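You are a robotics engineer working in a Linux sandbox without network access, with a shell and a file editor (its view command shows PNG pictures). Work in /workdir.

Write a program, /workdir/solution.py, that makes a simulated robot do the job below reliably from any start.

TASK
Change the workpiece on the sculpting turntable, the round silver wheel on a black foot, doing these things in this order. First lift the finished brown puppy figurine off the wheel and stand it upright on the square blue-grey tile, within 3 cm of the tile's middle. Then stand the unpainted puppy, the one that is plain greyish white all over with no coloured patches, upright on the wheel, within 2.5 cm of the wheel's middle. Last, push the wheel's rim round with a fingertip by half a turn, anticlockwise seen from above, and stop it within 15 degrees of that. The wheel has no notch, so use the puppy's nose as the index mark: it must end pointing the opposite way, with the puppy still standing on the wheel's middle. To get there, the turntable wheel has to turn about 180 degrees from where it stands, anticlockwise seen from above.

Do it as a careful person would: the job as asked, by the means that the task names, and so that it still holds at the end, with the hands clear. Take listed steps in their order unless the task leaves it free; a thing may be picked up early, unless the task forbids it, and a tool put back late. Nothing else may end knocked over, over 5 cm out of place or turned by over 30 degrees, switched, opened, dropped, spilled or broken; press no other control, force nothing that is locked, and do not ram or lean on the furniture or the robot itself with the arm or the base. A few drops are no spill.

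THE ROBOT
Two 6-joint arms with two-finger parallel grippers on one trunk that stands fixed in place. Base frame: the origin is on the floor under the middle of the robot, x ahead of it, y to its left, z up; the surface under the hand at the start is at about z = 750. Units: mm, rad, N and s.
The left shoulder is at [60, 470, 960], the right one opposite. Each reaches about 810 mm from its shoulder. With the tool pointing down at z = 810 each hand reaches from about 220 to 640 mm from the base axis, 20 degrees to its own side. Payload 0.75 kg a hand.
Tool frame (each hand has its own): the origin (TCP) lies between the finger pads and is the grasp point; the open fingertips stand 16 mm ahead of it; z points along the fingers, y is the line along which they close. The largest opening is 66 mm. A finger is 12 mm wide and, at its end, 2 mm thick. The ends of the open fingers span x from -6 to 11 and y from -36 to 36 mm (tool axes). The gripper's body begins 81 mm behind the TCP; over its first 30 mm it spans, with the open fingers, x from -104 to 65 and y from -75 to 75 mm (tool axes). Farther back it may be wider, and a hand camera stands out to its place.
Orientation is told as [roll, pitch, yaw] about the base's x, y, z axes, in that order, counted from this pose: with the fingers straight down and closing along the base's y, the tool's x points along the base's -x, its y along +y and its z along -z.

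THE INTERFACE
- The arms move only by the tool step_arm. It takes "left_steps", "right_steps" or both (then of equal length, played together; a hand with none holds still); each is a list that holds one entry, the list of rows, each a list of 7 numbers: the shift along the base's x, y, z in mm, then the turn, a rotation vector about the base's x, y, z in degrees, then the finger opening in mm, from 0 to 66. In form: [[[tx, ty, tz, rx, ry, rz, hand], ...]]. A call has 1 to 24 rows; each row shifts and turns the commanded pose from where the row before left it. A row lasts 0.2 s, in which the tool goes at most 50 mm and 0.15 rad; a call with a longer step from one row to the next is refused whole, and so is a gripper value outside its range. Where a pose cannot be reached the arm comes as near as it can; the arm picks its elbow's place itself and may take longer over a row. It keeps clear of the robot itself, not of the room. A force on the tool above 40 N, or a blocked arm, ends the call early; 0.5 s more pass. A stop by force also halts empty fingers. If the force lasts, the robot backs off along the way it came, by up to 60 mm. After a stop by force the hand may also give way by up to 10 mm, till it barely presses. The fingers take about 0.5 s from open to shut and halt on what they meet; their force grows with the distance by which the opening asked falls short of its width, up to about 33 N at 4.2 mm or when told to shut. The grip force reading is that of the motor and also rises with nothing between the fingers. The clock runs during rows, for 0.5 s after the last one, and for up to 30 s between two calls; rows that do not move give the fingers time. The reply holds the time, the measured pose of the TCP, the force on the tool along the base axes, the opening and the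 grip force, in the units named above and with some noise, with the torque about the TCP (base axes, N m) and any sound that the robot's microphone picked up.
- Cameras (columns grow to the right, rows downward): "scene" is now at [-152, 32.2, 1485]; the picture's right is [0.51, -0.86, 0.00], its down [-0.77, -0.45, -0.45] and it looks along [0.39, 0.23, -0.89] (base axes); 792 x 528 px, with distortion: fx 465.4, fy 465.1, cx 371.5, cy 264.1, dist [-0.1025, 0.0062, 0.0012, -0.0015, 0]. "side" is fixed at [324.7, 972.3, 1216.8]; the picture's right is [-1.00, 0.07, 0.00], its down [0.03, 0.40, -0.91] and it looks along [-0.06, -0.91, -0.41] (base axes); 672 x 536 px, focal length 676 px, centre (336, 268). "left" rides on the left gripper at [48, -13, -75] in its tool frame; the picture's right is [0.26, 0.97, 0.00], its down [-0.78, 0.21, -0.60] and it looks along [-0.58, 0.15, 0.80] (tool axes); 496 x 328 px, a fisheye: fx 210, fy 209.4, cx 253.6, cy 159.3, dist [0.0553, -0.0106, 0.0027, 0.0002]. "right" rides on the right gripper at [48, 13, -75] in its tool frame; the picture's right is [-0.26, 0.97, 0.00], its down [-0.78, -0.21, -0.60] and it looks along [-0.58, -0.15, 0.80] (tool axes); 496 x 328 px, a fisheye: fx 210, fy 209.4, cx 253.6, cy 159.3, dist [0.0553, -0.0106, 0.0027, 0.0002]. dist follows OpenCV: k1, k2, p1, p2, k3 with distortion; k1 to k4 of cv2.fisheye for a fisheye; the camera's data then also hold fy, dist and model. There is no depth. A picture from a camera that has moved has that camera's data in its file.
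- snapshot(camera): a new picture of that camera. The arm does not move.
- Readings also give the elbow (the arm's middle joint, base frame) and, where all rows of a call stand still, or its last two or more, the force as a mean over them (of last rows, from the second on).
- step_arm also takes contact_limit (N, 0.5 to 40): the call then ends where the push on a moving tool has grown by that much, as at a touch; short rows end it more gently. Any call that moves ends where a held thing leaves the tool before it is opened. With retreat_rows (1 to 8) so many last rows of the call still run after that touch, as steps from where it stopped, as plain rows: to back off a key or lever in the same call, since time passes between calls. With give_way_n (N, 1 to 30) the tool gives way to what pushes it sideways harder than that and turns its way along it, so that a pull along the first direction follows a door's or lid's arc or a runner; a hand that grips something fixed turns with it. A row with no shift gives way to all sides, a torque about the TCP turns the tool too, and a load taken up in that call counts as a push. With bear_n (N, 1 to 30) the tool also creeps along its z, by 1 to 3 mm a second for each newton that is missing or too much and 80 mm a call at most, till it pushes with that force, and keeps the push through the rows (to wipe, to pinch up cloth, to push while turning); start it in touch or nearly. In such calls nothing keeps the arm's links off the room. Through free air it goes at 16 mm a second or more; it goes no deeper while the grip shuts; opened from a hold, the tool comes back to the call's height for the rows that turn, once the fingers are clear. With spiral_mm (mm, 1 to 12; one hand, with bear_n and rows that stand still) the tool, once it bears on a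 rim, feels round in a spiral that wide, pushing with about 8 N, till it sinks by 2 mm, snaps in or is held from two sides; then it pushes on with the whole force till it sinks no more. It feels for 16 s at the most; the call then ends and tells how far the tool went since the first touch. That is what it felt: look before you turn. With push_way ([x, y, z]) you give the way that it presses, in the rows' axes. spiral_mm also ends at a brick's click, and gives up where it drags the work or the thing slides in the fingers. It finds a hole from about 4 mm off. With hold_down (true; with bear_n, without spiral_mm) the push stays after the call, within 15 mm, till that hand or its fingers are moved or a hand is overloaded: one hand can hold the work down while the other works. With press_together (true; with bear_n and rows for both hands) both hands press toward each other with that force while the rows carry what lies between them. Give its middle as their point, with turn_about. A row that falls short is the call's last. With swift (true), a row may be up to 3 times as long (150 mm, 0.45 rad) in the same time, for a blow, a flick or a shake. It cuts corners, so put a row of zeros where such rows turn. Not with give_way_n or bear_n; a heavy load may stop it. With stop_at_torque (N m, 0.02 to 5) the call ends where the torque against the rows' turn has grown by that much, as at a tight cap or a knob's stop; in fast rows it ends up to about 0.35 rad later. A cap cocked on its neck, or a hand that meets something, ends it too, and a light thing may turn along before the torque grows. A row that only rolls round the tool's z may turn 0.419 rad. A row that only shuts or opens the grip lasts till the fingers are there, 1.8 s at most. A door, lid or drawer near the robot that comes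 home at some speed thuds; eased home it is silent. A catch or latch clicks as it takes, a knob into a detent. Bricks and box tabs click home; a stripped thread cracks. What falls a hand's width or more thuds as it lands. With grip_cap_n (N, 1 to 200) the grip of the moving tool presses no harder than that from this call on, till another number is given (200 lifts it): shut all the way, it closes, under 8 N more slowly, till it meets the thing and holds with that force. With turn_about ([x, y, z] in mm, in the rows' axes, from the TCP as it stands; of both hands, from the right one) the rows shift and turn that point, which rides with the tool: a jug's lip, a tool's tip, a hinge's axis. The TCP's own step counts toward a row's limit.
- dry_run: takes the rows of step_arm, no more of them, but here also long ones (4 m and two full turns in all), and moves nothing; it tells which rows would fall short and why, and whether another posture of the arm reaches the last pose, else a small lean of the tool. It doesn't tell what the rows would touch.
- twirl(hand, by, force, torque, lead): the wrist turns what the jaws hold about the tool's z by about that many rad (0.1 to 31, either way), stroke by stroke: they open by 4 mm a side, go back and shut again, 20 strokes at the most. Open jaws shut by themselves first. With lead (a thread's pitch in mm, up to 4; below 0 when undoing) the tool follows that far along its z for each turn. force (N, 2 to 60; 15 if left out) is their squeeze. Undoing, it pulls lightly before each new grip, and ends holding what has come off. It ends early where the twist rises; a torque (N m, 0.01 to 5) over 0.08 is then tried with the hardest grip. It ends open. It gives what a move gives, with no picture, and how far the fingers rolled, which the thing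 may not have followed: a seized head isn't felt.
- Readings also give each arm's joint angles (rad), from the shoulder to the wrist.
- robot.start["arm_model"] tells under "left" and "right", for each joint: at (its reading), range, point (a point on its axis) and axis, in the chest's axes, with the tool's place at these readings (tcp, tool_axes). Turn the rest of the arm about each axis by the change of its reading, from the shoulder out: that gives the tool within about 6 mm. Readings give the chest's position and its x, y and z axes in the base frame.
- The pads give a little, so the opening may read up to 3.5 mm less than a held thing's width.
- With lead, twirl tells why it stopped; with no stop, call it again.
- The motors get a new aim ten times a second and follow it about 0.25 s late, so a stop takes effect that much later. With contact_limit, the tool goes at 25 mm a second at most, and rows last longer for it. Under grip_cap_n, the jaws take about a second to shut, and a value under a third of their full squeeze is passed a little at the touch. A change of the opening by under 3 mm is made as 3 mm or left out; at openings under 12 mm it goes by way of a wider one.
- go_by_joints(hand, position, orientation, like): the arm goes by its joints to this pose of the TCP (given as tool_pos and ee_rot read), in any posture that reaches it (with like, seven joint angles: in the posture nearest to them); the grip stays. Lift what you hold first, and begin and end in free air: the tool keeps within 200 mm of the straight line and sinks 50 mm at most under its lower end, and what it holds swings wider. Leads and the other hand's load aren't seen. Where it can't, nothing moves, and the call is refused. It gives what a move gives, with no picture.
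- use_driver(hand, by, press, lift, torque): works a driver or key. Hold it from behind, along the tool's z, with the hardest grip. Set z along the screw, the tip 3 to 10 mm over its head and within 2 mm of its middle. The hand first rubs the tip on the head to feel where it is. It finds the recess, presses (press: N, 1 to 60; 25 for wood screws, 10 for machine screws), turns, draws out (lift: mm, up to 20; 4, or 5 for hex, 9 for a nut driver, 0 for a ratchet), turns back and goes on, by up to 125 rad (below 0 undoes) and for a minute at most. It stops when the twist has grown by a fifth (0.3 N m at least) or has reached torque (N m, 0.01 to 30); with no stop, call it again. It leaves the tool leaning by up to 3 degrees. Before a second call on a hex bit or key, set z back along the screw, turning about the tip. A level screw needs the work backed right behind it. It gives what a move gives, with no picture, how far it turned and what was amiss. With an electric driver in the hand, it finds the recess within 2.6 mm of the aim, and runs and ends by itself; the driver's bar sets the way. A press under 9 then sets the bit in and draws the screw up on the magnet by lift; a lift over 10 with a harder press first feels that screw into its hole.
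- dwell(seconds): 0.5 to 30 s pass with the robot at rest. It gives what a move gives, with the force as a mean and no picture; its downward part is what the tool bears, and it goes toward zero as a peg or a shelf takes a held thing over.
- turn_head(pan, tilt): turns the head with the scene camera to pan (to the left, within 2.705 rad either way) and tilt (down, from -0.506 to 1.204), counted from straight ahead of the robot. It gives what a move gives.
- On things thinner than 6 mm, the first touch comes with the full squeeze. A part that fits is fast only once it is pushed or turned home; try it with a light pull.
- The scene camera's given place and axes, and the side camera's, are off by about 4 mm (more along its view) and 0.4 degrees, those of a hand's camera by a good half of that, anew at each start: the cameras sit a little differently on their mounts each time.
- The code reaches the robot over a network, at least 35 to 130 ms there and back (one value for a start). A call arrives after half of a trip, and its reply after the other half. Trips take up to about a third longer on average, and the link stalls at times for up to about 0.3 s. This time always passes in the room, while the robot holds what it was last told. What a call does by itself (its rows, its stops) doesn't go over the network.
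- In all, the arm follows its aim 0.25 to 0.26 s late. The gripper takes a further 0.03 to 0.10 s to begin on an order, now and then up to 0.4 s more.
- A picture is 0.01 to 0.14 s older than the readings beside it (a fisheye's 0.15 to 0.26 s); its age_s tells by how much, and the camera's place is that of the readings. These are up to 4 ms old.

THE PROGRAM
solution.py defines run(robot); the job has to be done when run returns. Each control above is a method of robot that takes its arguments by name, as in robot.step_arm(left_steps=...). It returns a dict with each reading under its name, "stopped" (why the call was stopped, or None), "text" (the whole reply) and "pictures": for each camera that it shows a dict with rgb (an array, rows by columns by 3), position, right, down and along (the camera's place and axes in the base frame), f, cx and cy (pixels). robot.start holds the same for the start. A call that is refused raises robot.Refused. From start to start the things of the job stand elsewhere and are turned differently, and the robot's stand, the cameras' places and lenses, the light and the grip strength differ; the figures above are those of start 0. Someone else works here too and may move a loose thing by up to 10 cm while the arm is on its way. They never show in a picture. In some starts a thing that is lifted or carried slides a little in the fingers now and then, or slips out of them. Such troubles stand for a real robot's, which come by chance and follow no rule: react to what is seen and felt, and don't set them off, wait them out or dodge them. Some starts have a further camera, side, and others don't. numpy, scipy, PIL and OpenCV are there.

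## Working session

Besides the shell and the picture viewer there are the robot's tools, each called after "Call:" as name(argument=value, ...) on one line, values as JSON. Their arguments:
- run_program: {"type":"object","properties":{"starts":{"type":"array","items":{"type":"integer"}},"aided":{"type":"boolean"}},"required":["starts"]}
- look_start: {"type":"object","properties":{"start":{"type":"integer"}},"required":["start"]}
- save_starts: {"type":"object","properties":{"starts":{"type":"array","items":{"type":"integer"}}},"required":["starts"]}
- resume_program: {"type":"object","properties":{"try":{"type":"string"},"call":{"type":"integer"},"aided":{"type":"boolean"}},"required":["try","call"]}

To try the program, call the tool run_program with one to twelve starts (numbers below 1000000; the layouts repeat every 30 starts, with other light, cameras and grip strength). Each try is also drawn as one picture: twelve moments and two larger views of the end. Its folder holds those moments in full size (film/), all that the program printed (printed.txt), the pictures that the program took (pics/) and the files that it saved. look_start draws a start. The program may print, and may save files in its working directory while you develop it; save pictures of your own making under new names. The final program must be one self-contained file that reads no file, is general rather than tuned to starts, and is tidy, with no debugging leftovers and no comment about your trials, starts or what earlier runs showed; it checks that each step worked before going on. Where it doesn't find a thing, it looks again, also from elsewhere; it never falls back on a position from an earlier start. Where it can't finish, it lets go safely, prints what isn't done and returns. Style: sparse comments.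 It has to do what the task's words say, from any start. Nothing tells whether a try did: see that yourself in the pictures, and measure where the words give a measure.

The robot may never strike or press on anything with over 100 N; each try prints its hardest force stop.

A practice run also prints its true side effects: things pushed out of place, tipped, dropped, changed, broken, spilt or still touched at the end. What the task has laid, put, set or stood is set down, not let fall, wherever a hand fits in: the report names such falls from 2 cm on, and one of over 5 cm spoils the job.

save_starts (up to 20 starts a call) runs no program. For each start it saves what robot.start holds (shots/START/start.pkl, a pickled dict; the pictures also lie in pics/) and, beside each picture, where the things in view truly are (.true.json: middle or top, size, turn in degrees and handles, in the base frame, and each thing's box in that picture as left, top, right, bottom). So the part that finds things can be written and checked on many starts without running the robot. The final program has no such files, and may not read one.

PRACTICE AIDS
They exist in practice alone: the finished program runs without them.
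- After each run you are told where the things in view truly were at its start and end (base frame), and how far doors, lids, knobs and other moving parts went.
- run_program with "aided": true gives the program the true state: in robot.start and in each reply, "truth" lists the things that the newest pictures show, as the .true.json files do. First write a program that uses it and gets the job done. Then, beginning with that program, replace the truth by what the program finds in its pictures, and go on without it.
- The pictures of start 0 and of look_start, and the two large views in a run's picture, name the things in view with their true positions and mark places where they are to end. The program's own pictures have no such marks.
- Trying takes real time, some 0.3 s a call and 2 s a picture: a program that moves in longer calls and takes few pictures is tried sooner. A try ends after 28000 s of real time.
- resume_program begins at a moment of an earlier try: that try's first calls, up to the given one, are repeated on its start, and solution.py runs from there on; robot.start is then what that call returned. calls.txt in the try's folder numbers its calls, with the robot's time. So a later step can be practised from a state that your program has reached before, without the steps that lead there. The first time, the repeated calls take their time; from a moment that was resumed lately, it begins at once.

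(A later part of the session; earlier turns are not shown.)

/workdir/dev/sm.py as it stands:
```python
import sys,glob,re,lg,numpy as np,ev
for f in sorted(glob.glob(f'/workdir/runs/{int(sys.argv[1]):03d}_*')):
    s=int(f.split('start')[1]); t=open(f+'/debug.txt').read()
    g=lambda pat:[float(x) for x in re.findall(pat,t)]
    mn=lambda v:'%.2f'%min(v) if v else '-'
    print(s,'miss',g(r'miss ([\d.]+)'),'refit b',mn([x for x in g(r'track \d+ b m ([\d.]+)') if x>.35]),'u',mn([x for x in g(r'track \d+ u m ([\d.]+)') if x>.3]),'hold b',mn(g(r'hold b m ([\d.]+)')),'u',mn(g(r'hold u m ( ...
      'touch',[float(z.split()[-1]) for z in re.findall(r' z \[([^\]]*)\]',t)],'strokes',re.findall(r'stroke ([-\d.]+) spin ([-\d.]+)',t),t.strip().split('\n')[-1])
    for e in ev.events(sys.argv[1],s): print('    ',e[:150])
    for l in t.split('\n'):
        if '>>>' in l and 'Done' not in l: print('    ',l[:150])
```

```bash
cd /workdir/dev; cat act.py
```

```text
class Unfinished(Exception):
    """The job cannot go on."""


class Setback(Exception):
    """A step went wrong and is to be tried again."""


def leaning(yaw, lean):
    """Tool axes with the fingers leaning from straight down toward that bearing, closing across it."""
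    return turn("yz", [-lean, yaw]) @ DOWN


def standing(point, heading):
    return Pose(point + UP * PUPPY_FOOT, turn("z", heading))


def setting(pose, held):
    """The hand's pose for putting a puppy down. Rather than lean very steeply, it leaves the puppy a bit aslant."""
    hand = pose @ held.inverse()
    excess = np.clip(hand.lean - np.clip(hand.lean, *LEANS), -ASLANT, ASLANT)
    spin = turn("y", excess)
    return hand @ Pose(PAD - spin @ PAD, spin)


class Arm:
    """One arm, steered by where its hand truly is as far as the calibration tells."""

    def __init__(self, robot, side):
        self.robot, self.side = robot, side
        model = robot.start["arm_model"][side]
        chest = pose_of(robot.start["chest position"], robot.start["chest axes"])
        self.rest, points, axes = (np.array(model[key])[JOINTS] for key in ("at", "point", "axis"))
        self.points, self.axes = chest.at(points), unit(axes) @ chest.axes.T
        self.tool = chest @ pose_of(model["tcp"], model["tool_axes"])
        self.shoulder, self.mirror = self.points[1], np.sign(self.axes[0, 2])
        self.offsets, self.calibrated, self.grip = np.zeros(6), False, OPEN
        self.read(robot.start)
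        self.aim = self.reading
        data = robot.start["pictures"][side]
        self.mount = fit_mount(data, self.reading.inverse() @ camera_pose(data), self.opening)

    def read(self, reply):
        self.joints = np.array(reply[f"{self.side}_joint angles"])[JOINTS]
        axes = Rotation.from_euler("xyz", reply[f"{self.side}_ee_rot"]).as_matrix() @ DOWN
        self.reading = Pose(np.array(reply[f"{self.side}_tool_pos"], float), axes)
        self.opening = reply[f"{self.side}_opening"]

    def forward(self, joints):
        pose = self.tool
        for point, axis, angle in reversed(list(zip(self.points, self.axes, np.degrees(joints - self.rest)))):
            spin = rotation(axis * angle)
            pose = Pose(point - spin @ point, spin) @ pose
        return pose

    def inverse(self, pose):
        upper, fore = np.linalg.norm(self.points[[2, 4]] - self.points[[1, 2]], axis=1)

        def triangle(tool):
            w = tool.backed(WRIST).origin - self.shoulder
            d = min(np.linalg.norm(w), upper + fore - 1)
            rise = np.arcsin(unit(w)[2]) + np.arccos((upper ** 2 + d ** 2 - fore ** 2) / (2 * upper * d))
            elbow = np.arccos((upper ** 2 + fore ** 2 - d ** 2) / (2 * upper * fore))
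            return np.array([self.mirror * np.arctan2(w[1], w[0]), -rise, -elbow])

        arm = self.rest[:3] + triangle(pose) - triangle(self.tool)
        wrist = Rotation.from_matrix(self.forward(np.r_[arm, 0, 0, 0]).axes.T @ pose.axes).as_euler("ZYZ")
        return np.r_[arm, wrist * [self.mirror, 1, self.mirror]]

    def within_reach(self, pose):
        """The pose drawn in toward the shoulder as far as needed."""
        w = pose.backed(WRIST).origin - self.shoulder
        excess = np.hypot(w[0], w[1]) - np.sqrt(REACH ** 2 - w[2] ** 2)
        return pose.shifted(-max(excess, 0) * direction(bearing(w)))

    def outward(self, point):
        return bearing(point - self.shoulder)

    def strain(self, pose):
        """How awkward the pose is for this arm; infinite where it cannot take it."""
        stretch = np.linalg.norm(pose.backed(WRIST).origin - self.shoulder)
        if not 180 < stretch < REACH + 6:
            return np.inf
        roll, bend, spin = np.abs(np.degrees(self.inverse(pose)[3:]))
        if roll > 120 or spin > 160 or not 18 < bend < 118:
            return np.inf
        return (max(stretch - 545, 0) / 12) ** 2 + (roll / 45) ** 2 + (spin / 60) ** 2 + (max(40 - bend, 0) / 8) ** 2

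    def motion(self, joints, change):
        """How the hand moves when the joints turn on by these angles."""
        return self.forward(joints + change) @ self.forward(joints).inverse()

    @property
    def pose(self):
        return self.motion(self.joints, self.offsets) @ self.reading

    @property
    def holding(self):
        return self.grip == 0 and self.opening > EMPTY

    def picture(self):
        """The hand camera's picture. The fingers are masked by their shape: what they hold looks as dark."""
        hand = self.pose
        picture = Picture(self.robot.snapshot(camera=self.side)["pictures"][self.side], hand @ self.mount)
        picture = picture.masked(hand.at(BETWEEN_FINGERS), clear=1)
        for finger in finger_outlines(self.opening):
            picture = picture.masked(hand.at(finger))
        return picture

    def fit_offsets(self, sightings, wheel):
        """Fits the joints' offsets so that all sightings show one level wheel; gives its middle and the worst miss."""
        def misses(x):
            tops = [self.motion(joints, x[:6]) @ top for joints, top in sightings]
            each = [np.r_[top.origin - [*x[6:], WHEEL_Z], 1.5 * np.degrees(top.axes[:2, 2])] for top in tops]
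            return np.r_[np.ravel(each), 0.6 * x[:6] / LIKELY_OFFSETS, 0.1 * (x[6:] - wheel[:2])]

        fit = least_squares(misses, np.r_[self.offsets, wheel[:2]])
        self.offsets = fit.x[:6]
        return np.r_[fit.x[6:], WHEEL_Z], np.abs(fit.fun[:-8]).max()

    def play(self, aims, speed=25.0, **options):
        """Moves the aim through these poses at so many mm a row, then lets the arm come to rest."""
        rows = []
        for aim in aims:
            step = self.aim.to(aim)
            count = int(max(np.linalg.norm(step[:3]) / speed, np.linalg.norm(step[3:]) / 8)) + 1
            rows += [[*map(float, step / count), self.grip]] * count
            self.aim = aim
        rows += [[0.0] * 6 + [self.grip]] * 2
        for first in range(0, len(rows), 24):
            try:
                reply = self.robot.step_arm(**{f"{self.side}_steps": [rows[first:first + 24]]}, **options)
            except self.robot.Refused as refusal:
                self.aim = self.reading
                raise Setback(refusal)
            self.read(reply)
            if reply["stopped"] or "out of reach" in reply["text"]:
                self.aim = self.reading
                raise Setback(reply["stopped"] or "a pose was out of reach")

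    def set_grip(self, opening, force=GRIP_N):
        self.grip = float(opening)
        self.play([self.aim], grip_cap_n=force)

    def reach(self, target, tolerance=1.5, speed=20.0):
        """Goes straight to the target and takes up what the soft joints fall short."""
        for _ in range(5):
            miss = self.pose.to(target)
            if 0 < miss[2] < 3:
                miss[2] = 0
            if np.linalg.norm(miss[:3]) < tolerance and np.linalg.norm(miss[3:]) < tolerance:
                return
            self.play([self.aim.moved(miss)], speed)

    def raised(self, pose, height):
        """The pose lifted by the shoulder joint alone; its friction then cannot make the hand drag sideways."""
        return self.motion(self.joints, np.array([0, -height / apart(pose.origin, self.shoulder), 0, 0, 0, 0])) @ pose

    def lift(self, height):
        self.play([self.raised(self.aim, height)], 12)

    def rise(self, height):
        for _ in range(3):
            missing = height - self.pose.origin[2]
            if missing > 8:
                self.play([self.aim.shifted(UP * (missing + 10))], 40)

    def aloft(self, pose, height):
        """The pose, no lower than the height and with the hand's body above all that is on the table."""
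        height = max(height, CLUTTER_Z - (HAND_BODY @ pose.axes[2]).min())
        return self.within_reach(pose.shifted(UP * max(height - pose.origin[2], 0)))

    def hovers(self, pose):
        return np.linalg.norm(self.pose.to(self.within_reach(pose.backed(HOVER)))) < 25

    def travel(self, target, height=CLEAR_Z, tolerance=4.0):
        """Goes up to the height, across with the wrist turning the way that its joints allow, and down."""
        target = self.within_reach(target)
        step = self.pose.to(target)
        if np.linalg.norm(step[:2]) > 25 or np.linalg.norm(step[3:]) > 20:
            self.rise(self.aloft(self.pose, height).origin[2])
            start, end = self.pose, self.aloft(target, height)
            first, last = self.inverse(start), self.inverse(end)
            count = int(max(np.linalg.norm(end.origin - start.origin) / 24, np.abs(last - first).max() / 0.1)) + 2
            aims = []
            for share in np.arange(1, count + 1) / count:
                axes = self.forward(first + share * (last - first)).axes
                pose = self.aloft(Pose(start.origin + share * (end.origin - start.origin) + 8 * UP, axes), height)
                aims.append(self.forward(self.inverse(pose) - self.offsets))
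            self.play(aims, 40)
        self.reach(target, tolerance)

    def sink(self, expected):
        """Sinks in small steps until the hand stays behind its aim, resting on something; False if it never does."""
        behind = -SHOULDER_PLAY
        while (height := self.pose.origin[2]) > expected - 14:
            self.lift(-2)
            sunk = height - self.pose.origin[2]
            behind = 0 if sunk > 1 else behind + 2 - sunk
            if behind > (5 if height < expected + 4 else 11):
                return True
        return False

    def touch_down(self, target):
        self.reach(self.raised(target, 12), 2.5, speed=10)
        if not self.sink(target.origin[2]):
            raise Setback("the hand met no surface")

    def let_go(self, opening):
        """Eases the press and the grip first, so that the fingers do not flick what they hold."""
        self.lift(0.6 * SHOULDER_PLAY)
        self.set_grip(0, force=3)
        self.set_grip(min(self.opening + 5, opening))
        self.set_grip(opening)
        self.lift(SHOULDER_PLAY + 8)

    def park(self):
        """Moves out of the way, after putting down what the hand may still hold."""
        if self.holding:
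            self.sink(TABLE_Z + 30)
            self.let_go(OPEN)
        self.rise(CLEAR_Z)
        self.grip = OPEN
        self.travel(Pose(self.shoulder + [270, -0.1 * self.shoulder[1], 25], DOWN), tolerance=25)


class Job:
    def __init__(self, robot):
        self.robot = robot
        self.arms = [Arm(robot, side) for side in ("left", "right")]
        self.wheel = self.tile = None
        self.overviews = []  # the head camera's first and latest picture of the table
        self.puppies = {BROWN: None, WHITE: None}
        self.confirmed = set()  # the puppies that a close look has shown
        self.refuted = {BROWN: [], WHITE: []}  # places where it has not
        self.turned = 0.0  # how far the wheel has gone round
        self.first_nose = None  # where the nose pointed before that
        self.mark = None  # at the last look: the turn, the nose, the wheel's middle as the puppy sees it

    def goal(self, puppy):
        """A fallen puppy is first stood on the wheel, whose height lets the hand lean far."""
        return self.tile if puppy == BROWN and self.puppies[BROWN].upright else self.wheel

    def level(self, point, margin=5):
        if apart(point, self.wheel) < WHEEL_R:
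            return self.wheel[2]
        return TILE_Z if apart(point, self.tile) < TILE_HALF + margin else TABLE_Z

    def heading_error(self, puppy, heading):
        """Once it has stood on the wheel, the unpainted puppy must keep in step with it."""
        if puppy == BROWN or self.first_nose is None:
            return 0.0
        return abs(wrap(heading - self.first_nose - self.turned))

    def at_goal(self, puppy):
        pose = self.puppies[puppy]
        if pose is None or not pose.upright or self.heading_error(puppy, pose.heading) > 10:
            return False
        return apart(pose.origin, self.goal(puppy)) < (18 if puppy == BROWN else 14)

    # Looking

    def head_picture(self, pan, tilt):
        self.robot.turn_head(pan=pan, tilt=tilt)
        return Picture(self.robot.snapshot(camera="scene")["pictures"]["scene"])

    def changes(self, points):
        """At a grid of points: by how much the head camera's view differs from its first, and the detail in both."""
        first, now = (blur(picture.log, 0.6) - blur(picture.log, 3) for picture in self.overviews)
        layers = blur(np.dstack([now - first, first, now]) ** 2, 5)
        values, seen = self.overviews[1].sample(layers - np.median(layers, (0, 1)) * np.float32([2, 1, 1]), points)
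        return np.moveaxis(values * seen[..., None], -1, 0)

    def unchanged(self, point):
        change, _, now = self.changes(point.reshape(1, 1, 3)).ravel()
        return change < 0.3 * now

    def new_places(self):
        """Where the head camera sees something that was not there at first, the plainest first."""
        grid = level_grid(WORK_MIDDLE, TABLE_Z + 20, PUPPY_HALF, 4.0)
        grid[np.linalg.norm(grid - self.wheel, axis=-1) < WHEEL_R, 2] = WHEEL_Z + 20
        change, first, _ = self.changes(grid)
        news = change - 0.7 * first.clip(0)
        peaks = (news > 0) & (news == cv2.dilate(news, disc(10)))
        return grid[peaks][np.argsort(-news[peaks])[:6]]

    def nearest_arm(self, place):
        return min(self.arms, key=lambda arm: apart(arm.shoulder, place))

    def look_at(self, place, yaw=0):
        """A picture by the nearer hand, from a height at which it touches nothing."""
        arm = self.nearest_arm(place)
        self.make_room(arm)
        arm.grip = OPEN
        hand = Pose(np.r_[place[:2], TABLE_Z + 15], leaning(arm.outward(place) + yaw, 8))
        arm.travel(hand.backed(CLUTTER_Z - TABLE_Z), tolerance=12)
        return arm.picture()

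    def survey(self):
        """Finds the wheel, the tile and both puppies afresh: with the head camera, and else with the hands."""
        for arm in self.arms:
            arm.park()
        picture = self.head_picture(0, 0.92)
        self.overviews = [(self.overviews or [picture])[0], picture]
        by_head = chain([picture], (self.head_picture(pan, 1.0) for pan in (0.3, -0.3)))
        wheel = tile = None
        missing = [BROWN, WHITE]
        for picture in chain(by_head, map(self.look_at, SWEEP)):
            wheel = find_wheel(picture) if wheel is None else wheel
            tile = find_tile(picture) if tile is None else tile
            if wheel is not None and tile is not None:
                self.wheel, self.tile = wheel, tile
                break
        else:
            raise Unfinished(f"the {'wheel' if wheel is None else 'tile'} is nowhere to be seen")
        for picture in chain(self.overviews[1:], by_head):
            missing = [puppy for puppy in missing if not self.find_standing(picture, puppy)]
            if not missing:
                break
        for puppy in missing:
< truncated lines 321-332 >
...     areas.insert(0, (self.wheel, WHEEL_R) if np.min(reach) > WHEEL_R else (np.r_[near[:2], self.wheel[2]], reach))
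        for middle, half in areas:
            _, pose = match_puppy(picture, puppy, middle, half, attitudes)
            if pose and abs(self.level(pose.origin) - middle[2]) < 10:
                if not (last and apart(pose.origin, last.origin) > 30 and self.unchanged(pose.origin)):
                    yield self.refit(picture, puppy, pose)

    def find_standing(self, picture, puppy):
        last = self.puppies[puppy]
        for area in ([(last.origin, 45)] if last else []) + [(WORK_MIDDLE, PUPPY_HALF)]:
            for match, pose in self.candidates(picture, puppy, *area, STANDING):
                if match > SURE[puppy] and all(apart(pose.origin, place) > 15 for place in self.refuted[puppy]):
                    self.puppies[puppy] = pose
                    return True
        return False

    def examine(self, puppy, place, reach):
        """Looks for a standing or fallen puppy near a place; one pose has to fit the views from three sides."""
        if any(pose and apart(pose.origin, place) < 25 for name, pose in self.puppies.items() if name != puppy):
            return False
        self.take_up(self.nearest_arm(place))
        pictures, poses = [], []
        for yaw in (0, -45, 45):
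            pictures.append(self.look_at(place, yaw))
            for attitudes in (STANDING, LYING):
                fits = self.candidates(pictures[-1], puppy, place, reach, attitudes)
                poses += [pose for match, pose in fits if match > FAINT[puppy]]
            if not poses:
                return False
        tracks = [[self.track(picture, puppy, pose, 12) for picture in pictures] for pose in poses]
        match, pose = best((np.mean([match for match, _ in fits]), best(fits)[1]) for fits in tracks)
        if match > LIKELY[puppy]:
            self.puppies[puppy] = pose
        return match > LIKELY[puppy]

    def refit(self, picture, puppy, pose):
        return fit_puppy(picture, puppy, pose, self.level(pose.origin))

    def track(self, picture, puppy, pose, reach):
        """The match and the pose of a puppy that is turned about as expected, within reach of its expected place."""
        near = np.r_[pose.origin[:2], self.level(pose.origin)]
        fits = self.refit(picture, puppy, pose), match_puppy(picture, puppy, near, reach, [pose.axes])
        return best(fit for fit in fits if fit[1] and np.linalg.norm(pose.to(fit[1])[3:]) < 20)

    def watch(self, picture, puppy):
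        """Updates a puppy's pose from a close picture."""
        match, pose = self.track(picture, puppy, self.puppies[puppy], 25)
        if match < (LIKELY[puppy] + FAINT[puppy]) / 2:
            self.refuted[puppy].append(self.puppies[puppy].origin)
            raise Setback(f"the {puppy} is not where it was")
        self.puppies[puppy], self.refuted[puppy] = pose, []
        self.confirmed.add(puppy)

    def read_mark(self):
        """Takes the wheel's turn from the nose, unless the puppy has shifted on the wheel since the last look."""
        pose = self.puppies[WHITE]
        if not pose.upright or apart(pose.origin, self.wheel) > WHEEL_R:
            self.mark = None
            return
        middle = pose.inverse().at(self.wheel)
        if self.mark and apart(middle, self.mark[2]) < 7:
            self.turned = self.mark[0] + wrap(pose.heading - self.mark[1])
        if self.first_nose is None and self.at_goal(BROWN):
            self.first_nose = pose.heading
        self.mark = self.turned, pose.heading, middle

    def sight_wheel(self, picture):
        top = fit_wheel(picture, self.wheel)
        if top is None:
            near = find_wheel(picture, self.wheel)
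            top = None if near is None else fit_wheel(picture, near)
        return top

    def sight_goal(self, picture, puppy):
        """Updates the goal from a close picture; False if that does not show it."""
        if puppy == BROWN:
            tile = find_tile(picture, self.tile)
            self.tile = self.tile if tile is None else tile
            return tile is not None
        top = self.sight_wheel(picture)
        self.wheel = top.origin if top else self.wheel
        return bool(top)

    def over_wheel(self, arm, yaw=0, lean=20, distance=70):
        return Pose(self.wheel + 35 * UP, leaning(arm.outward(self.wheel) + yaw, lean)).backed(distance)

    def make_room(self, arm):
        for other in self.arms:
            if other is not arm:
                other.park()

    def take_up(self, arm):
        """Gives the arm the room and, once, calibrates it on the wheel, which it sees from several sides."""
        self.make_room(arm)
        if arm.calibrated:
            return
        sightings, told = [], self.wheel
        for view in WHEEL_VIEWS:
            arm.travel(self.over_wheel(arm, *view), tolerance=12)
            top = self.sight_wheel(arm.picture())
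            if top:
                sightings.append((arm.joints, arm.reading @ arm.pose.inverse() @ top))
                self.wheel, miss = arm.fit_offsets(sightings, told)
                if miss > 5 or apart(self.wheel, told) > 25:
                    break
        else:
            arm.calibrated = len(sightings) >= 4
        if not arm.calibrated:
            arm.offsets = np.zeros(6)
            raise Setback("the views of the wheel do not agree")

    # Planning

    def crowding(self, hand, puppy, opening):
        """How near the hand comes to the table, the stand and the things about; infinite at a touch."""
        posts = [(self.wheel, WHEEL_R, self.wheel[2])]
        posts += [(pose.origin, 26, pose.origin[2] + 30) for name, pose in self.puppies.items() if name != puppy]
        cost = 0
        for points, least, wanted in ((finger_outlines(opening).reshape(-1, 3), 0, 12), (HAND_BODY, 3, 30)):
            x, y, z = hand.at(points).T
            gaps = [z - TABLE_Z, np.maximum(x - STAND_X, z - STAND_Z)]
            gaps += [np.maximum(np.hypot(x - at[0], y - at[1]) - radius, z - top) for at, radius, top in posts]
            gap = np.min(gaps)
            cost += np.inf if gap < least else 30 * (max(wanted - gap, 0) / (wanted - least)) ** 2
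        x, _, z = hand.at(HAND_BODY).T
        among_tools = np.minimum(x - self.wheel[0] - BARE_DEPTH, CLUTTER_Z - 35 - z).max()
        return cost + 2 * max(among_tools, 0)

    def pose_cost(self, arm, hand, puppy, opening):
        cost = self.crowding(hand, puppy, opening)
        if cost < np.inf:
            cost += arm.strain(hand) + ((hand.lean - 20) / 15) ** 2
        return cost

    def grasps(self, pose):
        """Ways to take a standing puppy's head or a fallen one's waist: the hand's pose, the opening and a cost."""
        if pose.upright:
            spot, yaws, leans = pose.at(HEAD), pose.heading + np.arange(0, 360, 90), range(-45, 46, 5)
        else:
            spot, yaws, leans = pose.at(WAIST), bearing(pose.axes[:, 2]) + np.array([0, 180]), range(-20, 21, 10)
        for yaw, lean in product(yaws, leans):
            axes = leaning(yaw, lean)
            by_ears = pose.upright and abs(axes[:, 1] @ pose.axes[:, 1]) > 0.7
            hand, opening = Pose(spot - axes @ PAD, axes), OPEN if by_ears else AJAR
            low = self.level(spot, margin=45) + 4 - hand.at(finger_outlines(opening))[..., 2].min()
            yield hand.backed(max(low, 0) / np.cos(np.radians(lean))), opening, 25 * by_ears

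    def placing(self, arm, puppy, held):
        """The cost and the pose of the best way to stand the puppy, held like this, on its goal."""
        ways = []
        for heading in (self.first_nose or 0) + self.turned + np.arange(0, 360, 15):
            pose, cost = standing(self.goal(puppy), heading), 5 * self.heading_error(puppy, heading)
            if not self.puppies[puppy].upright:
                # Well off the middle, its rocking neither spins the wheel nor brings the hand near the rim.
                pose, cost = pose.shifted(-35 * direction(bearing(setting(pose, held).axes[:, 2]))), 0
            ways.append((cost + self.pose_cost(arm, setting(pose, held), puppy, OPEN), pose))
        return min(ways, key=lambda way: way[0])

    def plan(self, puppy):
        """The arm, the hand's pose and its opening with which the puppy is best taken to its goal."""
        pose, least, way = self.puppies[puppy], np.inf, None
        for arm, (hand, opening, cost) in product(self.arms, self.grasps(pose)):
            cost += self.pose_cost(arm, hand, puppy, opening) - 3 * arm.hovers(hand)
            if cost < least:
                cost += self.placing(arm, puppy, hand.inverse() @ pose)[0]
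            if cost < least:
                least, way = cost, (arm, hand, opening)
        if way is None:
            raise Unfinished(f"no hand can take the {puppy} from where it is")
        return way

    # Doing

    def pick(self, puppy):
        """Grips the puppy; gives the arm and the puppy's pose in its hand."""
        for looks in range(5):
            arm, hand, opening = self.plan(puppy)
            if looks and arm.hovers(hand):
                break
            self.take_up(arm)
            arm.grip = opening
            arm.travel(hand.backed(HOVER))
            self.watch(arm.picture(), puppy)
        else:
            raise Setback(f"the {puppy} keeps changing its place")
        grasp = self.puppies[puppy].inverse() @ hand
        for distance in (35, 0):
            arm.reach((self.puppies[puppy] @ grasp).backed(distance))
            match, pose = self.track(arm.picture(), puppy, self.puppies[puppy], 8)
            if match < FAINT[puppy] or np.linalg.norm(self.puppies[puppy].to(pose)) > 15:
                arm.reach(arm.pose.backed(HOVER - distance), 8)
                raise Setback(f"the {puppy} has been moved")
            self.puppies[puppy] = pose
        arm.reach(pose @ grasp)
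        held = arm.pose.inverse() @ pose
        arm.set_grip(0)
        return arm, held

    def hold(self, arm, puppy, picture, held):
        """The puppy's pose in the hand now, for it may have slid. One held by the waist is too hidden to tell."""
        if not arm.holding:
            raise Setback(f"the {puppy} is not in the hand")
        match, pose = fit_puppy(picture, puppy, arm.pose @ held, rounds=12)
        return arm.pose.inverse() @ pose if match > FAINT[puppy] and self.puppies[puppy].upright else held

    def carry(self, arm, puppy, held):
        """Brings the puppy over its goal; gives its pose in the hand and the pose in which it is to stand."""
        arm.lift(SHOULDER_PLAY + 12)
        arm.rise(CARRY_Z)
        held = self.hold(arm, puppy, arm.picture(), held)
        extra = 0
        for _ in range(6):
            goal = self.goal(puppy)
            cost, pose = self.placing(arm, puppy, held)
            if cost == np.inf:
                raise Setback(f"the {puppy} cannot be stood on its goal like this")
            if not self.puppies[puppy].upright:
                return held, pose
            hand = setting(pose, held)
            arm.travel(hand.shifted(UP * (CARRY_Z - hand.origin[2] + extra)), CARRY_Z)
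            picture = arm.picture()
            held = self.hold(arm, puppy, picture, held)
            if not self.sight_goal(picture.masked((arm.pose @ held).at(FIGURINE.skin)), puppy):
                extra += 45
            elif apart(goal, self.goal(puppy)) < 20:
                return held, pose.shifted(self.goal(puppy) - goal)
            else:
                extra = 0
        raise Setback(f"the goal of the {puppy} is not where it was")

    def set_down(self, arm, puppy, held, pose):
        arm.travel(setting(pose, held).shifted(22 * UP), CARRY_Z, 3)
        held = self.hold(arm, puppy, arm.picture(), held)
        arm.touch_down(setting(pose, held))
        self.puppies[puppy] = pose
        arm.let_go(OPEN)

    def transfer(self, puppy):
        """Takes the puppy to its goal; if that fails with the puppy in the hand, puts it back."""
        self.mark = None
        arm, held = self.pick(puppy)
        try:
            self.set_down(arm, puppy, *self.carry(arm, puppy, held))
        finally:
            if arm.holding:
                self.set_down(arm, puppy, held, self.puppies[puppy])

    def stroke(self, arm, angle):
        """Pushes the rim round with the shut fingers' tip, ending on the side that faces the shoulder."""
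        outward = arm.outward(self.wheel)
        axes = leaning(outward, 20)
        tips = self.wheel - RIM_PATH_R * direction(outward + np.linspace(-angle, 0, int(abs(angle) / 5) + 2))
        path = [Pose(tip - axes @ FINGERTIP, axes) for tip in tips]
        arm.reach(path[0].shifted(UP * (CLEAR_Z - 15 - path[0].origin[2])), 6)
        arm.set_grip(0)
        arm.reach(path[0].shifted(25 * UP), 6)
        arm.touch_down(path[0])
        start = arm.aim
        arm.play([start.moved(path[0].to(pose)) for pose in path[1:]])
        self.turned += angle
        self.puppies[WHITE] = Pose(self.wheel, turn("z", angle)) @ self.puppies[WHITE].shifted(-self.wheel)
        arm.lift(SHOULDER_PLAY + 20)
        arm.rise(CLEAR_Z - 15)

    def turn_wheel(self):
        arm = self.nearest_arm(self.wheel)
        self.take_up(arm)
        for _ in range(8):
            arm.grip = OPEN
            arm.travel(self.over_wheel(arm))
            picture = arm.picture()
            if not self.sight_goal(picture, WHITE):
                raise Setback("the wheel is not where it was")
            self.watch(picture, WHITE)
            self.read_mark()
            left = HALF_TURN - self.turned
            if abs(left) < 5 or not self.at_goal(WHITE):
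                return
            self.stroke(arm, left / np.ceil(abs(left) / LONGEST_STROKE))
        raise Unfinished("the wheel does not follow the finger")

    def to_do(self):
        """The steps that are not done, in their order."""
        steps = [("stand the brown puppy on the tile", self.at_goal(BROWN), lambda: self.transfer(BROWN)),
                 ("stand the unpainted puppy on the wheel", self.at_goal(WHITE), lambda: self.transfer(WHITE)),
                 ("push the wheel round by half a turn", abs(HALF_TURN - self.turned) < 9, self.turn_wheel)]
        return [(name, step) for name, done, step in steps if not done]

    def run(self):
        try:
            for _ in range(16):
                try:
                    self.survey()
                    if not self.to_do():
                        return print("Done.")
                    self.to_do()[0][1]()
                except Setback as setback:
                    print(f"Looking again: {setback}")
            raise Unfinished("too many setbacks")
        except Unfinished as reason:
            for arm in self.arms:
                with suppress(Setback):
                    arm.park()
            print(f"Stopped, as {reason}. Not done: {'; '.join(name for name, _ in self.to_do())}.")


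def run(robot):
    Job(robot).run()
```

```bash
cd /workdir/dev; cat dbg.py; ls ../runs/017_start34; head -c 6000 ../runs/017_start34/debug.txt
```

```text
import pickle, traceback, time
np.set_printoptions(precision=1, suppress=True, linewidth=250)
Pose.tilt = property(lambda p: float(np.degrees(np.arccos(np.clip(p.axes[2, 2], -1, 1)))))
LOG, TRUTH, OUT, NOTES, PICS = [], {}, [], [], []
class Spy:
    def __init__(s, robot):
        s.r = robot; s.start = robot.start; s.Refused = robot.Refused; s.note(robot.start)
    def note(s, r):
        for t in r.get('truth', []):
            if 'centre' in t: TRUTH[t['name']] = t
            if 'now' in t and 'wheel' in t['name']: TRUTH['spin'] = t['now']
    def __getattr__(s, name):
        def call(**k):
            r = getattr(s.r, name)(**k); s.note(r); LOG.append((name, '', k, r))
            if r.get('stopped'): say('   STOP', r['stopped'])
            return r
        return call
_print = print
def say(*a): OUT.append(' '.join(['[%d]' % len(LOG), *map(str, a)]))
def print(*a): say('>>>', *a); NOTES.append('[%d] ' % len(LOG) + ' '.join(map(str, a)))
def tp(puppy): return TRUTH.get(puppy + ' figurine')
def cmp(puppy, pose):
    t = tp(puppy)
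    if pose is None: return 'None, true %s' % (t and (t['centre'], t['yaw'], t['tilt']),)
    if t is None: return '%s h %.0f tilt %.0f' % (pose.origin, pose.heading, pose.tilt)
    return 'true %s tilt %s err %s dh %.1f mytilt %.1f' % (t['centre'], t['tilt'], pose.at(np.array([0, 0, -2.4])) - t['centre'], wrap(pose.heading - t['yaw'] + 90), pose.tilt)
def spy(cls, name, after):
    f = getattr(cls, name) if cls else globals()[name]
    def g(*a, **k):
        try: r = f(*a, **k)
        except Exception as e:
            say('  !', name, type(e).__name__, e); raise
        after(r, *a, **k); return r
    setattr(cls, name, g) if cls else globals().__setitem__(name, g)
LAST = {'m': []}
def ms():
    m = LAST['m']; LAST['m'] = []
    return 'm %.2f' % m[0] + ('..%.2f(%d)' % (max(m), len(m)) if len(m) > 1 else '') if m else ''
spy(None, 'fit_puppy', lambda r, *a, **k: LAST['m'].append(r[0]))
def werr(j): 
    t = TRUTH.get('turntable wheel'); u = TRUTH.get('grey work tile')
    return 'wheel err %s tile err %s spin %s turned %.1f' % (t and j.wheel - t['centre'] - [0, 0, 5], u and j.tile - u['centre'] - [0, 0, 3], TRUTH.get('spin'), j.turned) if t else 'wheel %s tile %s turned %.1f' % (j.wheel, j.tile, j.turned)
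spy(Job, 'survey', lambda r, j: say('survey', ms(), 'cpu %.0f' % time.process_time(), werr(j), *['\n      %s %s' % (q[0], cmp(q, j.puppies[q])) for q in j.puppies]))
spy(Arm, 'fit_offsets', lambda r, a, s, w: LAST.update(cal=(a.side, len(s), np.degrees(a.offsets), a.mount.origin, 'miss', round(r[1], 1))))
spy(Arm, 'picture', lambda r, a: PICS.append((len(LOG), a.side, (a.pose.origin, a.pose.axes), (a.mount.origin, a.mount.axes), a.opening)))
spy(Job, 'take_up', lambda r, j, a: 'cal' in LAST and say('cal', *LAST.pop('cal'), werr(j)))
spy(Job, 'track', lambda r, j, pic, p, e, reach: (ms(), say('track', reach, p[0], 'm %.2f' % r[0], cmp(p, r[1]))))
spy(Job, 'examine', lambda r, j, p, place, reach: say('examine', p[0], place, reach, r, cmp(p, j.puppies[p])))
spy(Job, 'hold', lambda r, j, a, p, pic, h: say('hold', p[0], ms(), 'open', a.opening, 'chg', h.to(r), 'head', r.at(FIGURINE.centres[0]), cmp(p, a.pose @ r)))
spy(Job, 'sight_goal', lambda r, j, pic, p: say('goal', r, werr(j)))
def hs(h): return '%s yaw %d lean %d' % (h.origin, wrap(bearing(h.axes[:, 1]) - 90), round(h.lean))
spy(Job, 'plan', lambda r, j, p: say('plan', r[0].side, hs(r[1]), round(r[2])))
spy(Job, 'carry', lambda r, j, a, p, h: say('over', hs(setting(r[1], r[0]))))
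spy(Job, 'new_places', lambda r, j: say('new', r.tolist()))
spy(Job, 'pick', lambda r, j, p: say('picked', 'head', r[1].at(FIGURINE.centres[0]), 'open', r[0].opening, cmp(p, j.puppies[p]), 'spin', TRUTH.get('spin')))
spy(Job, 'set_down', lambda r, j, a, p, *k: say('set', cmp(p, j.puppies[p]), 'spin', TRUTH.get('spin')))
spy(Job, 'stroke', lambda r, j, a, angle, *k: say('stroke %.1f' % angle, 'spin', TRUTH.get('spin'), 'F', LOG[-3][3].get(a.side + '_contact_force')))
_td = Arm.touch_down
def td(s, target):
    n = len(LOG)
    try: return _td(s, target)
    finally:
        z = np.array([l[3][s.side + '_tool_pos'][2] for l in LOG[n:]]); z += s.pose.origin[2] - target.origin[2] - z[-1]
        say('touch', s.pose.to(target)[:2], 'z', z, 'Fz', np.array([l[3][s.side + '_contact_force'][2] for l in LOG[n:]])[-5:], 'spin', TRUTH.get('spin'))
Arm.touch_down = td
_run = run
def run(robot):
    try: _run(Spy(robot))
    except Exception: print(traceback.format_exc())
    say('cpu %.0f' % time.process_time())
    open('debug.txt', 'w').write('\n'.join(OUT) + '\n'); _print(*NOTES[-6:], sep='\n')
    pickle.dump((robot.start, LOG), open('log.pkl', 'wb')); pickle.dump(PICS, open('pics.pkl', 'wb'))
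calls.txt
debug.txt
film
film.png
log.pkl
pics
pics.pkl
printed.txt
solution.py
[4] survey m 0.28..0.89(40) cpu 8 wheel err [218.  166.5   0. ] tile err [-9. -6.  0.] spin 0.0 turned 0.0 
      b true [368.0, 0.0, 817.0] tilt 0 err [ 22.4  -0.7 -41.4] dh 0.7 mytilt 0.0 
      u true [295.0, -214.0, 776.0] tilt 0 err [-6.5  1.2 -0.4] dh -1.0 mytilt 0.0
[4] plan left [390.   -3.9 786.4] yaw -89 lean 10 54
[23]   ! take_up Setback the views of the wheel do not agree
[23]   ! pick Setback the views of the wheel do not agree
[23] >>> Looking again: the views of the wheel do not agree
[27] survey m 0.88..0.88(19) cpu 11 wheel err [221. 162.   0.] tile err [-9. -6.  0.] spin 0.0 turned 0.0 
      b true [368.0, 0.0, 817.0] tilt 0 err [ 22.5  -0.6 -41.4] dh -0.0 mytilt 0.0 
      u true [295.0, -214.0, 776.0] tilt 0 err [-6.4  1.  -0.4] dh -1.4 mytilt 0.0
[27] plan left [390.   -3.8 786.4] yaw -90 lean 10 54
[46]   ! take_up Setback the views of the wheel do not agree
[46]   ! pick Setback the views of the wheel do not agree
[46] >>> Looking again: the views of the wheel do not agree
[50] survey m 0.89..0.89(20) cpu 14 wheel err [221.  163.5   0. ] tile err [-9. -6.  0.] spin 0.0 turned 0.0 
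      b true [368.0, 0.0, 817.0] tilt 0 err [ 22.5  -0.6 -41.4] dh 0.1 mytilt 0.0 
      u true [295.0, -214.0, 776.0] tilt 0 err [-6.4  1.1 -0.4] dh -1.1 mytilt 0.0
[50] plan left [390.   -3.8 786.4] yaw -89 lean 10 54
[69]   ! take_up Setback the views of the wheel do not agree
[69]   ! pick Setback the views of the wheel do not agree
[69] >>> Looking again: the views of the wheel do not agree
[73] survey m 0.88..0.88(19) cpu 18 wheel err [219.5 163.5   0. ] tile err [-9. -6.  0.] spin 0.0 turned 0.0 
      b true [368.0, 0.0, 817.0] tilt 0 err [ 22.5  -0.6 -41.4] dh -0.4 mytilt 0.0 
      u true [295.0, -214.0, 776.0] tilt 0 err [-6.2  1.1 -0.4] dh -1.2 mytilt 0.0
[73] plan left [390.   -3.7 786.4] yaw -90 lean 10 54
[92]   ! take_up Setback the views of the wheel do not agree
[92]   ! pick Setback the views of the wheel do not agree
[92] >>> Looking again: the views of the wheel do not agree
[96] survey m 0.89..0.89(19) cpu 22 wheel err [219.5 163.5   0. ] tile err [-9. -6.  0.] spin 0.0 turned 0.0 
      b true [368.0, 0.0, 817.0] tilt 0 err [ 22.5  -0.6 -41.4] dh -0.3 mytilt 0.0 
      u true [295.0, -214.0, 776.0] tilt 0 err [-6.4  1.1 -0.4] dh -1.1 mytilt 0.0
[96] plan left [390.   -3.7 786.4] yaw -90 lean 10 54
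[115]   ! take_up Setback the views of the wheel do not agree
[115]   ! pick Setback the views of the wheel do not agree
[115] >>> Looking again: the views of the wheel do not agree
[119] survey m 0.89..0.89(19) cpu 25 wheel err [221. 162.   0.] tile err [-9. -6.  0.] spin 0.0 turned 0.0 
      b true [368.0, 0.0, 817.0] tilt 0 err [ 22.5  -0.6 -41.4] dh -0.2 mytilt 0.0 
      u true [295.0, -214.0, 776.0] tilt 0 err [-6.4  1.2 -0.4] dh -1.0 mytilt 0.0
[119] plan left [390.   -3.8 786.4] yaw -90 lean 10 54
[139]   ! take_up Setback the views of the wheel do not agree
[139]   ! pick Setback the views of the wheel do not agree
[139] >>> Looking again: the views of the wheel do not agree
[143] survey m 0.88..0.89(19) cpu 29 wheel err [219.5 163.5   0. ] tile err [-9. -6.  0.] spin 0.0 turned 0.0 
      b true [368.0, 0.0, 817.0] tilt 0 err [ 22.5  -0.6 -41.4] dh -0.2 mytilt 0.0 
      u true [295.0, -214.0, 776.0] tilt 0 err [-6.5  1.1 -0.4] dh -1.1 mytilt 0.0
[143] plan left [390.   -3.7 786.4] yaw -90 lean 10 54
[163]   ! take_up Setback the views of the wheel do not agree
[163]   ! pick Setback the views of the wheel do not agree
[163] >>> Looking again: the views of the wheel do not agree
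[167] survey m 0.89..0.89(19) cpu 33 wheel err [221.  163.5   0. ] tile err [-9. -6.  0.] spin 0.0 turned 0.0 
      b true [368.0, 0.0, 817.0] tilt 0 err [ 22.4  -0.7 -41.4] dh 0.6 mytilt 0.0 
      u true [295.0, -214.0, 776.0] tilt 0 err [-6.5  1.1 -0.4] dh -1.2 mytilt 0.0
[167] plan left [390.   -3.8 786.4] yaw -89 lean 10 54
[189]   ! take_up Setback the views of the wheel do not agree
[189]   ! pick Setback the views of the wheel do not agree
[189] >>> Looking again: the views of the wheel do not agree
[192] survey m 0.89..0.89(19) cpu 37 wheel err [221. 162.   0.] tile err [-9. -6.  0.] spin 0.0 turned 0.0 
      b true [368.0, 0.0, 817.0] tilt 0 err [ 22.5  -0.6 -41.4] dh -0.3 mytilt 0.0 
      u true [295.0, -214.0, 776.0] tilt 0 err [-6.5  1.1 -0.4] dh -1.0 mytilt 0.0
[192] plan left [390.   -3.7 786.4] yaw -90 lean 10 54
[212]   ! take_up Setback the views of the wheel do not agree
[212]   ! pick Setback the views of the wheel do not agree
[212] >>> Looking again: the views of the wheel do not agree
[215] survey m 0.89..0.89(19) cpu 41 wheel err [219.5 163.5   0. ] tile err [-9. -6.  0.] spin 0.0 turned 0.0 
      b true [368.0, 0.0, 817.0] tilt 0 err [ 22.5  -0.6 -41.4] dh 0.3 mytilt 0.0 
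      u true [295.0, -214.0, 776.0] tilt 0 err [-6.5  1.1 -0.4] dh -1.2 mytilt 0.0
[215] plan left [390.   -3.8 786.4] yaw -89 lean 10 54
[234]   ! take_up Setback the views of the wheel do not agree
[234]   ! pick Setback the views of the wheel do not agree
[234] >>> Looking again: the views of the wheel do not agree
[237] survey m 0.89..0.89(19) cpu 45 wheel err [219.5 165.    0. ] tile err [-9. -6.  0.] spin 0.0 turned 0.0 
      b true [368.0, 0.0, 817.0] tilt 0 err [ 22.5  -0.7 -41.4] dh -0.0 mytilt 0.0 
      u true [295.0, -214.0, 776.0] tilt 0 err [-6.4  1.1 -0.4] dh -1.1 mytilt 0.0
[237] plan left [390.   -3.8 786.4] yaw -90 lean 10 54
[257]   ! take_up Setback the views of the wheel do not agree
[257]   ! pick Setback the views of the wheel do not agree
[257] >>> Looking again: the views of the wheel do not agree
[260] survey m 0.89..0.89(19) cpu 49 wheel err [219.5 162.    0. ] tile err [-9. -6.  0.] spin 0.0 turned 0.0 
      b true [368.0, 0.0, 817.0] tilt 0 err [ 22.5  -0.6 -41.4] dh -0.3 mytilt 0.0 
      u true [295.0, -214.0, 776.0] tilt 0 err [-6.4  1.1 -0.4] dh -1.1 mytilt 0.0
[260] plan left [390.   -3.7 786.4] yaw -90 lean 10 54
[281]   ! take_up Setback the views of t
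```

```bash
cd /workdir/dev; sed -n 312,335p act.py; ls ../runs/017_start34/pics | head -20; cat sh.py; cat t20.py | head -40; python sm.py 17
```

```text
                self.wheel, self.tile = wheel, tile
                break
        else:
            raise Unfinished(f"the {'wheel' if wheel is None else 'tile'} is nowhere to be seen")
        for picture in chain(self.overviews[1:], by_head):
            missing = [puppy for puppy in missing if not self.find_standing(picture, puppy)]
            if not missing:
                break
        for puppy in missing:
            places = [(place, 50) for place in (*self.new_places(), *self.refuted[puppy][-1:])]
            if not any(self.examine(puppy, *place) for place in places + [(place, 85) for place in SWEEP]):
                self.puppies[puppy] = None
                raise Unfinished(f"the {puppy} is nowhere to be seen")
        self.read_mark()

    def candidates(self, picture, puppy, near, reach, attitudes):
        """Matches and poses of a puppy within reach of a point. It cannot have come to where nothing has changed."""
        last = self.puppies[puppy] if puppy in self.confirmed else None
        areas = [(np.r_[near[:2], TABLE_Z], reach)]
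        if np.all(np.abs(near[:2] - self.wheel[:2]) < np.add(reach, WHEEL_R)):
            areas.insert(0, (self.wheel, WHEEL_R) if np.min(reach) > WHEEL_R else (np.r_[near[:2], self.wheel[2]], reach))
        for middle, half in areas:
            _, pose = match_puppy(picture, puppy, middle, half, attitudes)
            if pose and abs(self.level(pose.origin) - middle[2]) < 10:
000_left.json
000_left.png
000_right.json
000_right.png
000_scene.json
000_scene.png
000_side.json
000_side.png
005_scene.json
005_scene.png
008_left.json
008_left.png
011_left.json
011_left.png
015_left.json
015_left.png
019_left.json
019_left.png
023_left.json
023_left.png
import sys,lg,numpy as np
# sh.py RUN START cols zoom calls...
st,L=lg.load(sys.argv[1],sys.argv[2]); ims=[]
for c in map(int,sys.argv[5:]):
    n,_,k,r=L[c-1]; ims.append(r['pictures'][k['camera']]['rgb'])
lg.sheet(ims,int(sys.argv[3]),'a.png',float(sys.argv[4]))
import sys,lg,mk,numpy as np,pickle,time,glob,json
S=mk.module('see.py','act.py')
np.set_printoptions(precision=0,suppress=True,linewidth=220)
class R: pass
S.set_on=lambda p,a:S.Pose(p+S.UP*S.depth(a),a)
def layout(s):
    T={}
    for f in glob.glob(f'/workdir/shots/{s}/pics/*.true.json'):
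        j=json.load(open(f))
        for t in (j if isinstance(j,list) else j['things']): T[t['name']]=t
    r=R(); r.start=pickle.load(open(f'/workdir/shots/{s}/start.pkl','rb')); j=S.Job(r)
    c=lambda n:np.array(T[n]['centre'],float)
    j.wheel=np.r_[c('turntable wheel')[:2],791]; j.tile=np.r_[c('grey work tile')[:2],756]
    j.puppies={S.BROWN:S.set_on(j.wheel,S.turn('z',0)),S.WHITE:S.set_on(np.r_[c('unpainted puppy figurine')[:2],750],S.turn('z',T['unpainted puppy figurine']['yaw']-90))}
    return j
if __name__=='__main__':
  rng=np.random.default_rng(0); out=[]
  h=S.Pose(np.zeros(3),S.leaning(30,70)); print(h.lean,S.setting(S.Pose(np.zeros(3),np.eye(3)),h.inverse()).lean)
  for s in range(20):
    j=layout(s); line=[]
    for puppy in (S.BROWN,S.WHITE):
        if puppy==S.WHITE: j.puppies[S.BROWN]=S.set_on(j.tile,np.eye(3))
        w=j.plan(puppy); line.append('%s %.0f |'%(w[0].side[0],w[1].lean))
        a=j.puppies[puppy].origin; b=j.goal(puppy)
        for k in range(4):
            while True:
                p=a+rng.random()*(b-a)+np.r_[rng.normal(0,25,2),0]
                if not 62<S.apart(p,j.wheel)<90 and p[0]>215: break
            p[2]=j.level(p)
            j.puppies[puppy]=S.set_on(p,S.turn('zyz',[rng.choice([0,180,153,207]),90,rng.uniform(0,360)]))
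            t=time.time()
            try: w=j.plan(puppy); c,q=j.placing(w[0],puppy,w[1].inverse()@j.puppies[puppy]); line.append('%.0f:%d/%d'%(c,round(w[1].lean),S.setting(q,w[1].inverse()@j.puppies[puppy]).lean)); out.append(c)
            except S.Unfinished:
                pick=min(j.pose_cost(a_,h,puppy,o) for a_ in j.arms for h,o,_ in j.grasps(j.puppies[puppy]))
                line.append('X%s(%d,%d,w%d,h%d)'%('pick' if pick==np.inf else 'place',p[0],p[1],S.apart(p,j.wheel),S.bearing(j.puppies[puppy].axes[:,2]))); out.append(1e3)
    print(s,*line,'%.1fs'%(time.time()-t))
  print(np.percentile(out,[50,75,90]),np.mean(np.array(out)>999))
30 miss [2.7, 0.8] refit b 0.86 u 0.65 hold b 0.90 u 0.64 touch [-7.8, -0.1, 2.2, 2.2, 1.7] strokes [('61.1', '61.0'), ('61.8', '120.8'), ('62.5', '180.4')] [191] cpu 31
     [87-88] unpainted puppy figurine [ 276. -108.  776.] -67.0 -> [ 269. -172.  776.] -90.0 tilt 0 hand 97 t=154.9
     [90] >>> Looking again: the unpainted puppy is not where it was
31 miss [0.9, 1.5] refit b 0.86 u 0.64 hold b 0.71 u 0.72 touch [-0.4, -1.1, 2.7, 2.9, 2.9] strokes [('60.3', '61.6'), ('61.1', '122.2'), ('61.1', '185.0')] [187] cpu 23
32 miss [1.0, 0.9] refit b 0.87 u 0.54 hold b 0.87 u 0.62 touch [-0.4, -0.6, 2.8, 2.5, 3.0] strokes [('59.9', '61.8'), ('58.5', '123.0'), ('56.8', '181.6')] [196] cpu 25
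33 miss [1.1, 1.2] refit b 0.88 u 0.64 hold b 0.83 u 0.51 touch [-0.3, 0.8, 2.0, 1.8, 1.7] strokes [('61.0', '57.0'), ('62.7', '118.0'), ('62.7', '176.8')] [193] cpu 22
     [6-7] brown puppy figurine [418.  50. 817.] 90.0 -> [438.  28. 817.] 101.0 tilt 0 hand 101 t=21.4
34 miss [] refit b - u - hold b - u - touch [] strokes [] [380] cpu 64
     [23] >>> Looking again: the views of the wheel do not agree
     [46] >>> Looking again: the views of the wheel do not agree
     [69] >>> Looking again: the views of the wheel do not agree
     [92] >>> Looking again: the views of the wheel do not agree
     [115] >>> Looking again: the views of the wheel do not agree
     [139] >>> Looking again: the views of the wheel do not agree
     [163] >>> Looking again: the views of the wheel do not agree
     [189] >>> Looking again: the views of the wheel do not agree
     [212] >>> Looking again: the views of the wheel do not agree
     [234] >>> Looking again: the views of the wheel do not agree
     [257] >>> Looking again: the views of the wheel do not agree
     [281] >>> Looking again: the views of the wheel do not agree
     [304] >>> Looking again: the views of the wheel do not agree
     [328] >>> Looking again: the views of the wheel do not agree
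     [352] >>> Looking again: the views of the wheel do not agree
     [378] >>> Looking again: the views of the wheel do not agree
     [380] >>> Stopped, as too many setbacks. Not done: stand the brown puppy on the tile; stand the unpainted puppy on the wheel; push the wheel round by 
35 miss [1.0, 0.9] refit b 0.85 u 0.67 hold b 0.83 u 0.74 touch [-0.2, -0.0, 3.1, 3.0, 2.9] strokes [('61.2', '60.3'), ('60.8', '121.1'), ('59.9', '181.4')] [180] cpu 23
36 miss [0.7, 1.2] refit b 0.88 u 0.64 hold b 0.91 u 0.54 touch [-0.9, -0.2, 3.2, 2.5, 3.1] strokes [('61.0', '60.2'), ('60.2', '122.3'), ('57.0', '180.9')] [194] cpu 23
37 miss [1.0, 1.4] refit b 0.87 u 0.54 hold b 0.94 u 0.62 touch [-2.3, -0.7, 2.1, 2.4, 2.0] strokes [('61.2', '59.6'), ('59.9', '119.4'), ('61.0', '178.1')] [196] cpu 24
38 miss [0.6, 1.0] refit b 0.86 u 0.67 hold b 0.87 u 0.64 touch [0.4, -0.2, 2.3, 2.0, 2.2] strokes [('59.9', '60.4'), ('60.9', '122.0'), ('60.5', '183.1')] [182] cpu 21
39 miss [1.1, 1.5] refit b 0.87 u 0.50 hold b 0.78 u 0.63 touch [-0.7, -0.3, 3.0, 3.3, 3.2] strokes [('59.1', '60.2'), ('59.6', '122.5'), ('55.9', '179.0')] [187] cpu 21
40 miss [1.2, 1.3] refit b 0.86 u 0.65 hold b 0.88 u 0.49 touch [-3.3, 4.3, 1.8, 1.3, 1.9] strokes [('60.8', '58.2'), ('62.1', '121.4'), ('58.5', '178.8')] [190] cpu 25
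42 miss [2.2, 0.9] refit b 0.89 u 0.60 hold b 0.80 u 0.64 touch [-1.2, -0.5, 2.2, 2.1, 2.1] strokes [('59.8', '51.8'), ('60.6', '110.6'), ('62.5', '174.0')] [194] cpu 29
     [86-87] unpainted puppy figurine [ 359. -256.  776.] -124.0 -> [ 375. -199.  776.] -119.0 tilt 0 hand 105 t=143.3
     [88] >>> Looking again: the unpainted puppy is not where it was
```

```bash
cd /workdir/dev; ls ../runs/017_start34/pics | grep scene | head -3; ls ../shots | tr '\n' ' '; ls
```

```text
000_scene.json
000_scene.png
005_scene.json
0 1 10 11 12 13 14 15 16 17 18 19 2 3 4 5 6 7 8 9 a.png
act.py
act_v1.py
act_v2.py
act_v3.py
b.png
base.py
base2.py
base3.py
bench.py
benchn.py
benchs.py
build.py
c.png
cal.py
calpics.pkl
cam.py
dbg.py
drop.py
ds.py
ed.py
ev.py
fing.pkl
fing.py
fit0.pkl
fit1.pkl
fit2.py
fit3.py
fitmodel.py
fits.pkl
fits.py
fr.py
fr2.py
fric.pkl
kin.py
lg.py
mk.py
mkset.py
model.py
obs.pkl
parts.pkl
parts0.pkl
parts1.pkl
pol.py
sc.py
see.py
see_old.py
see_v1.py
see_v2.py
see_v3.py
set.pkl
sh.py
sheet.py
sm.py
t1.py
t10.py
t11.py
t12.py
t13.py
t14.py
t15.py
t16.py
t17.py
t18.py
t19.py
t2.py
t20.py
t21.py
t22.py
t23.py
t24.py
t25.py
t26.py
t3.py
t4.py
t5.py
t6.py
t7.py
t8.py
t9.py
tr.py
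v1.py
v2.py
vf.py
z2.py
zoom.py
```

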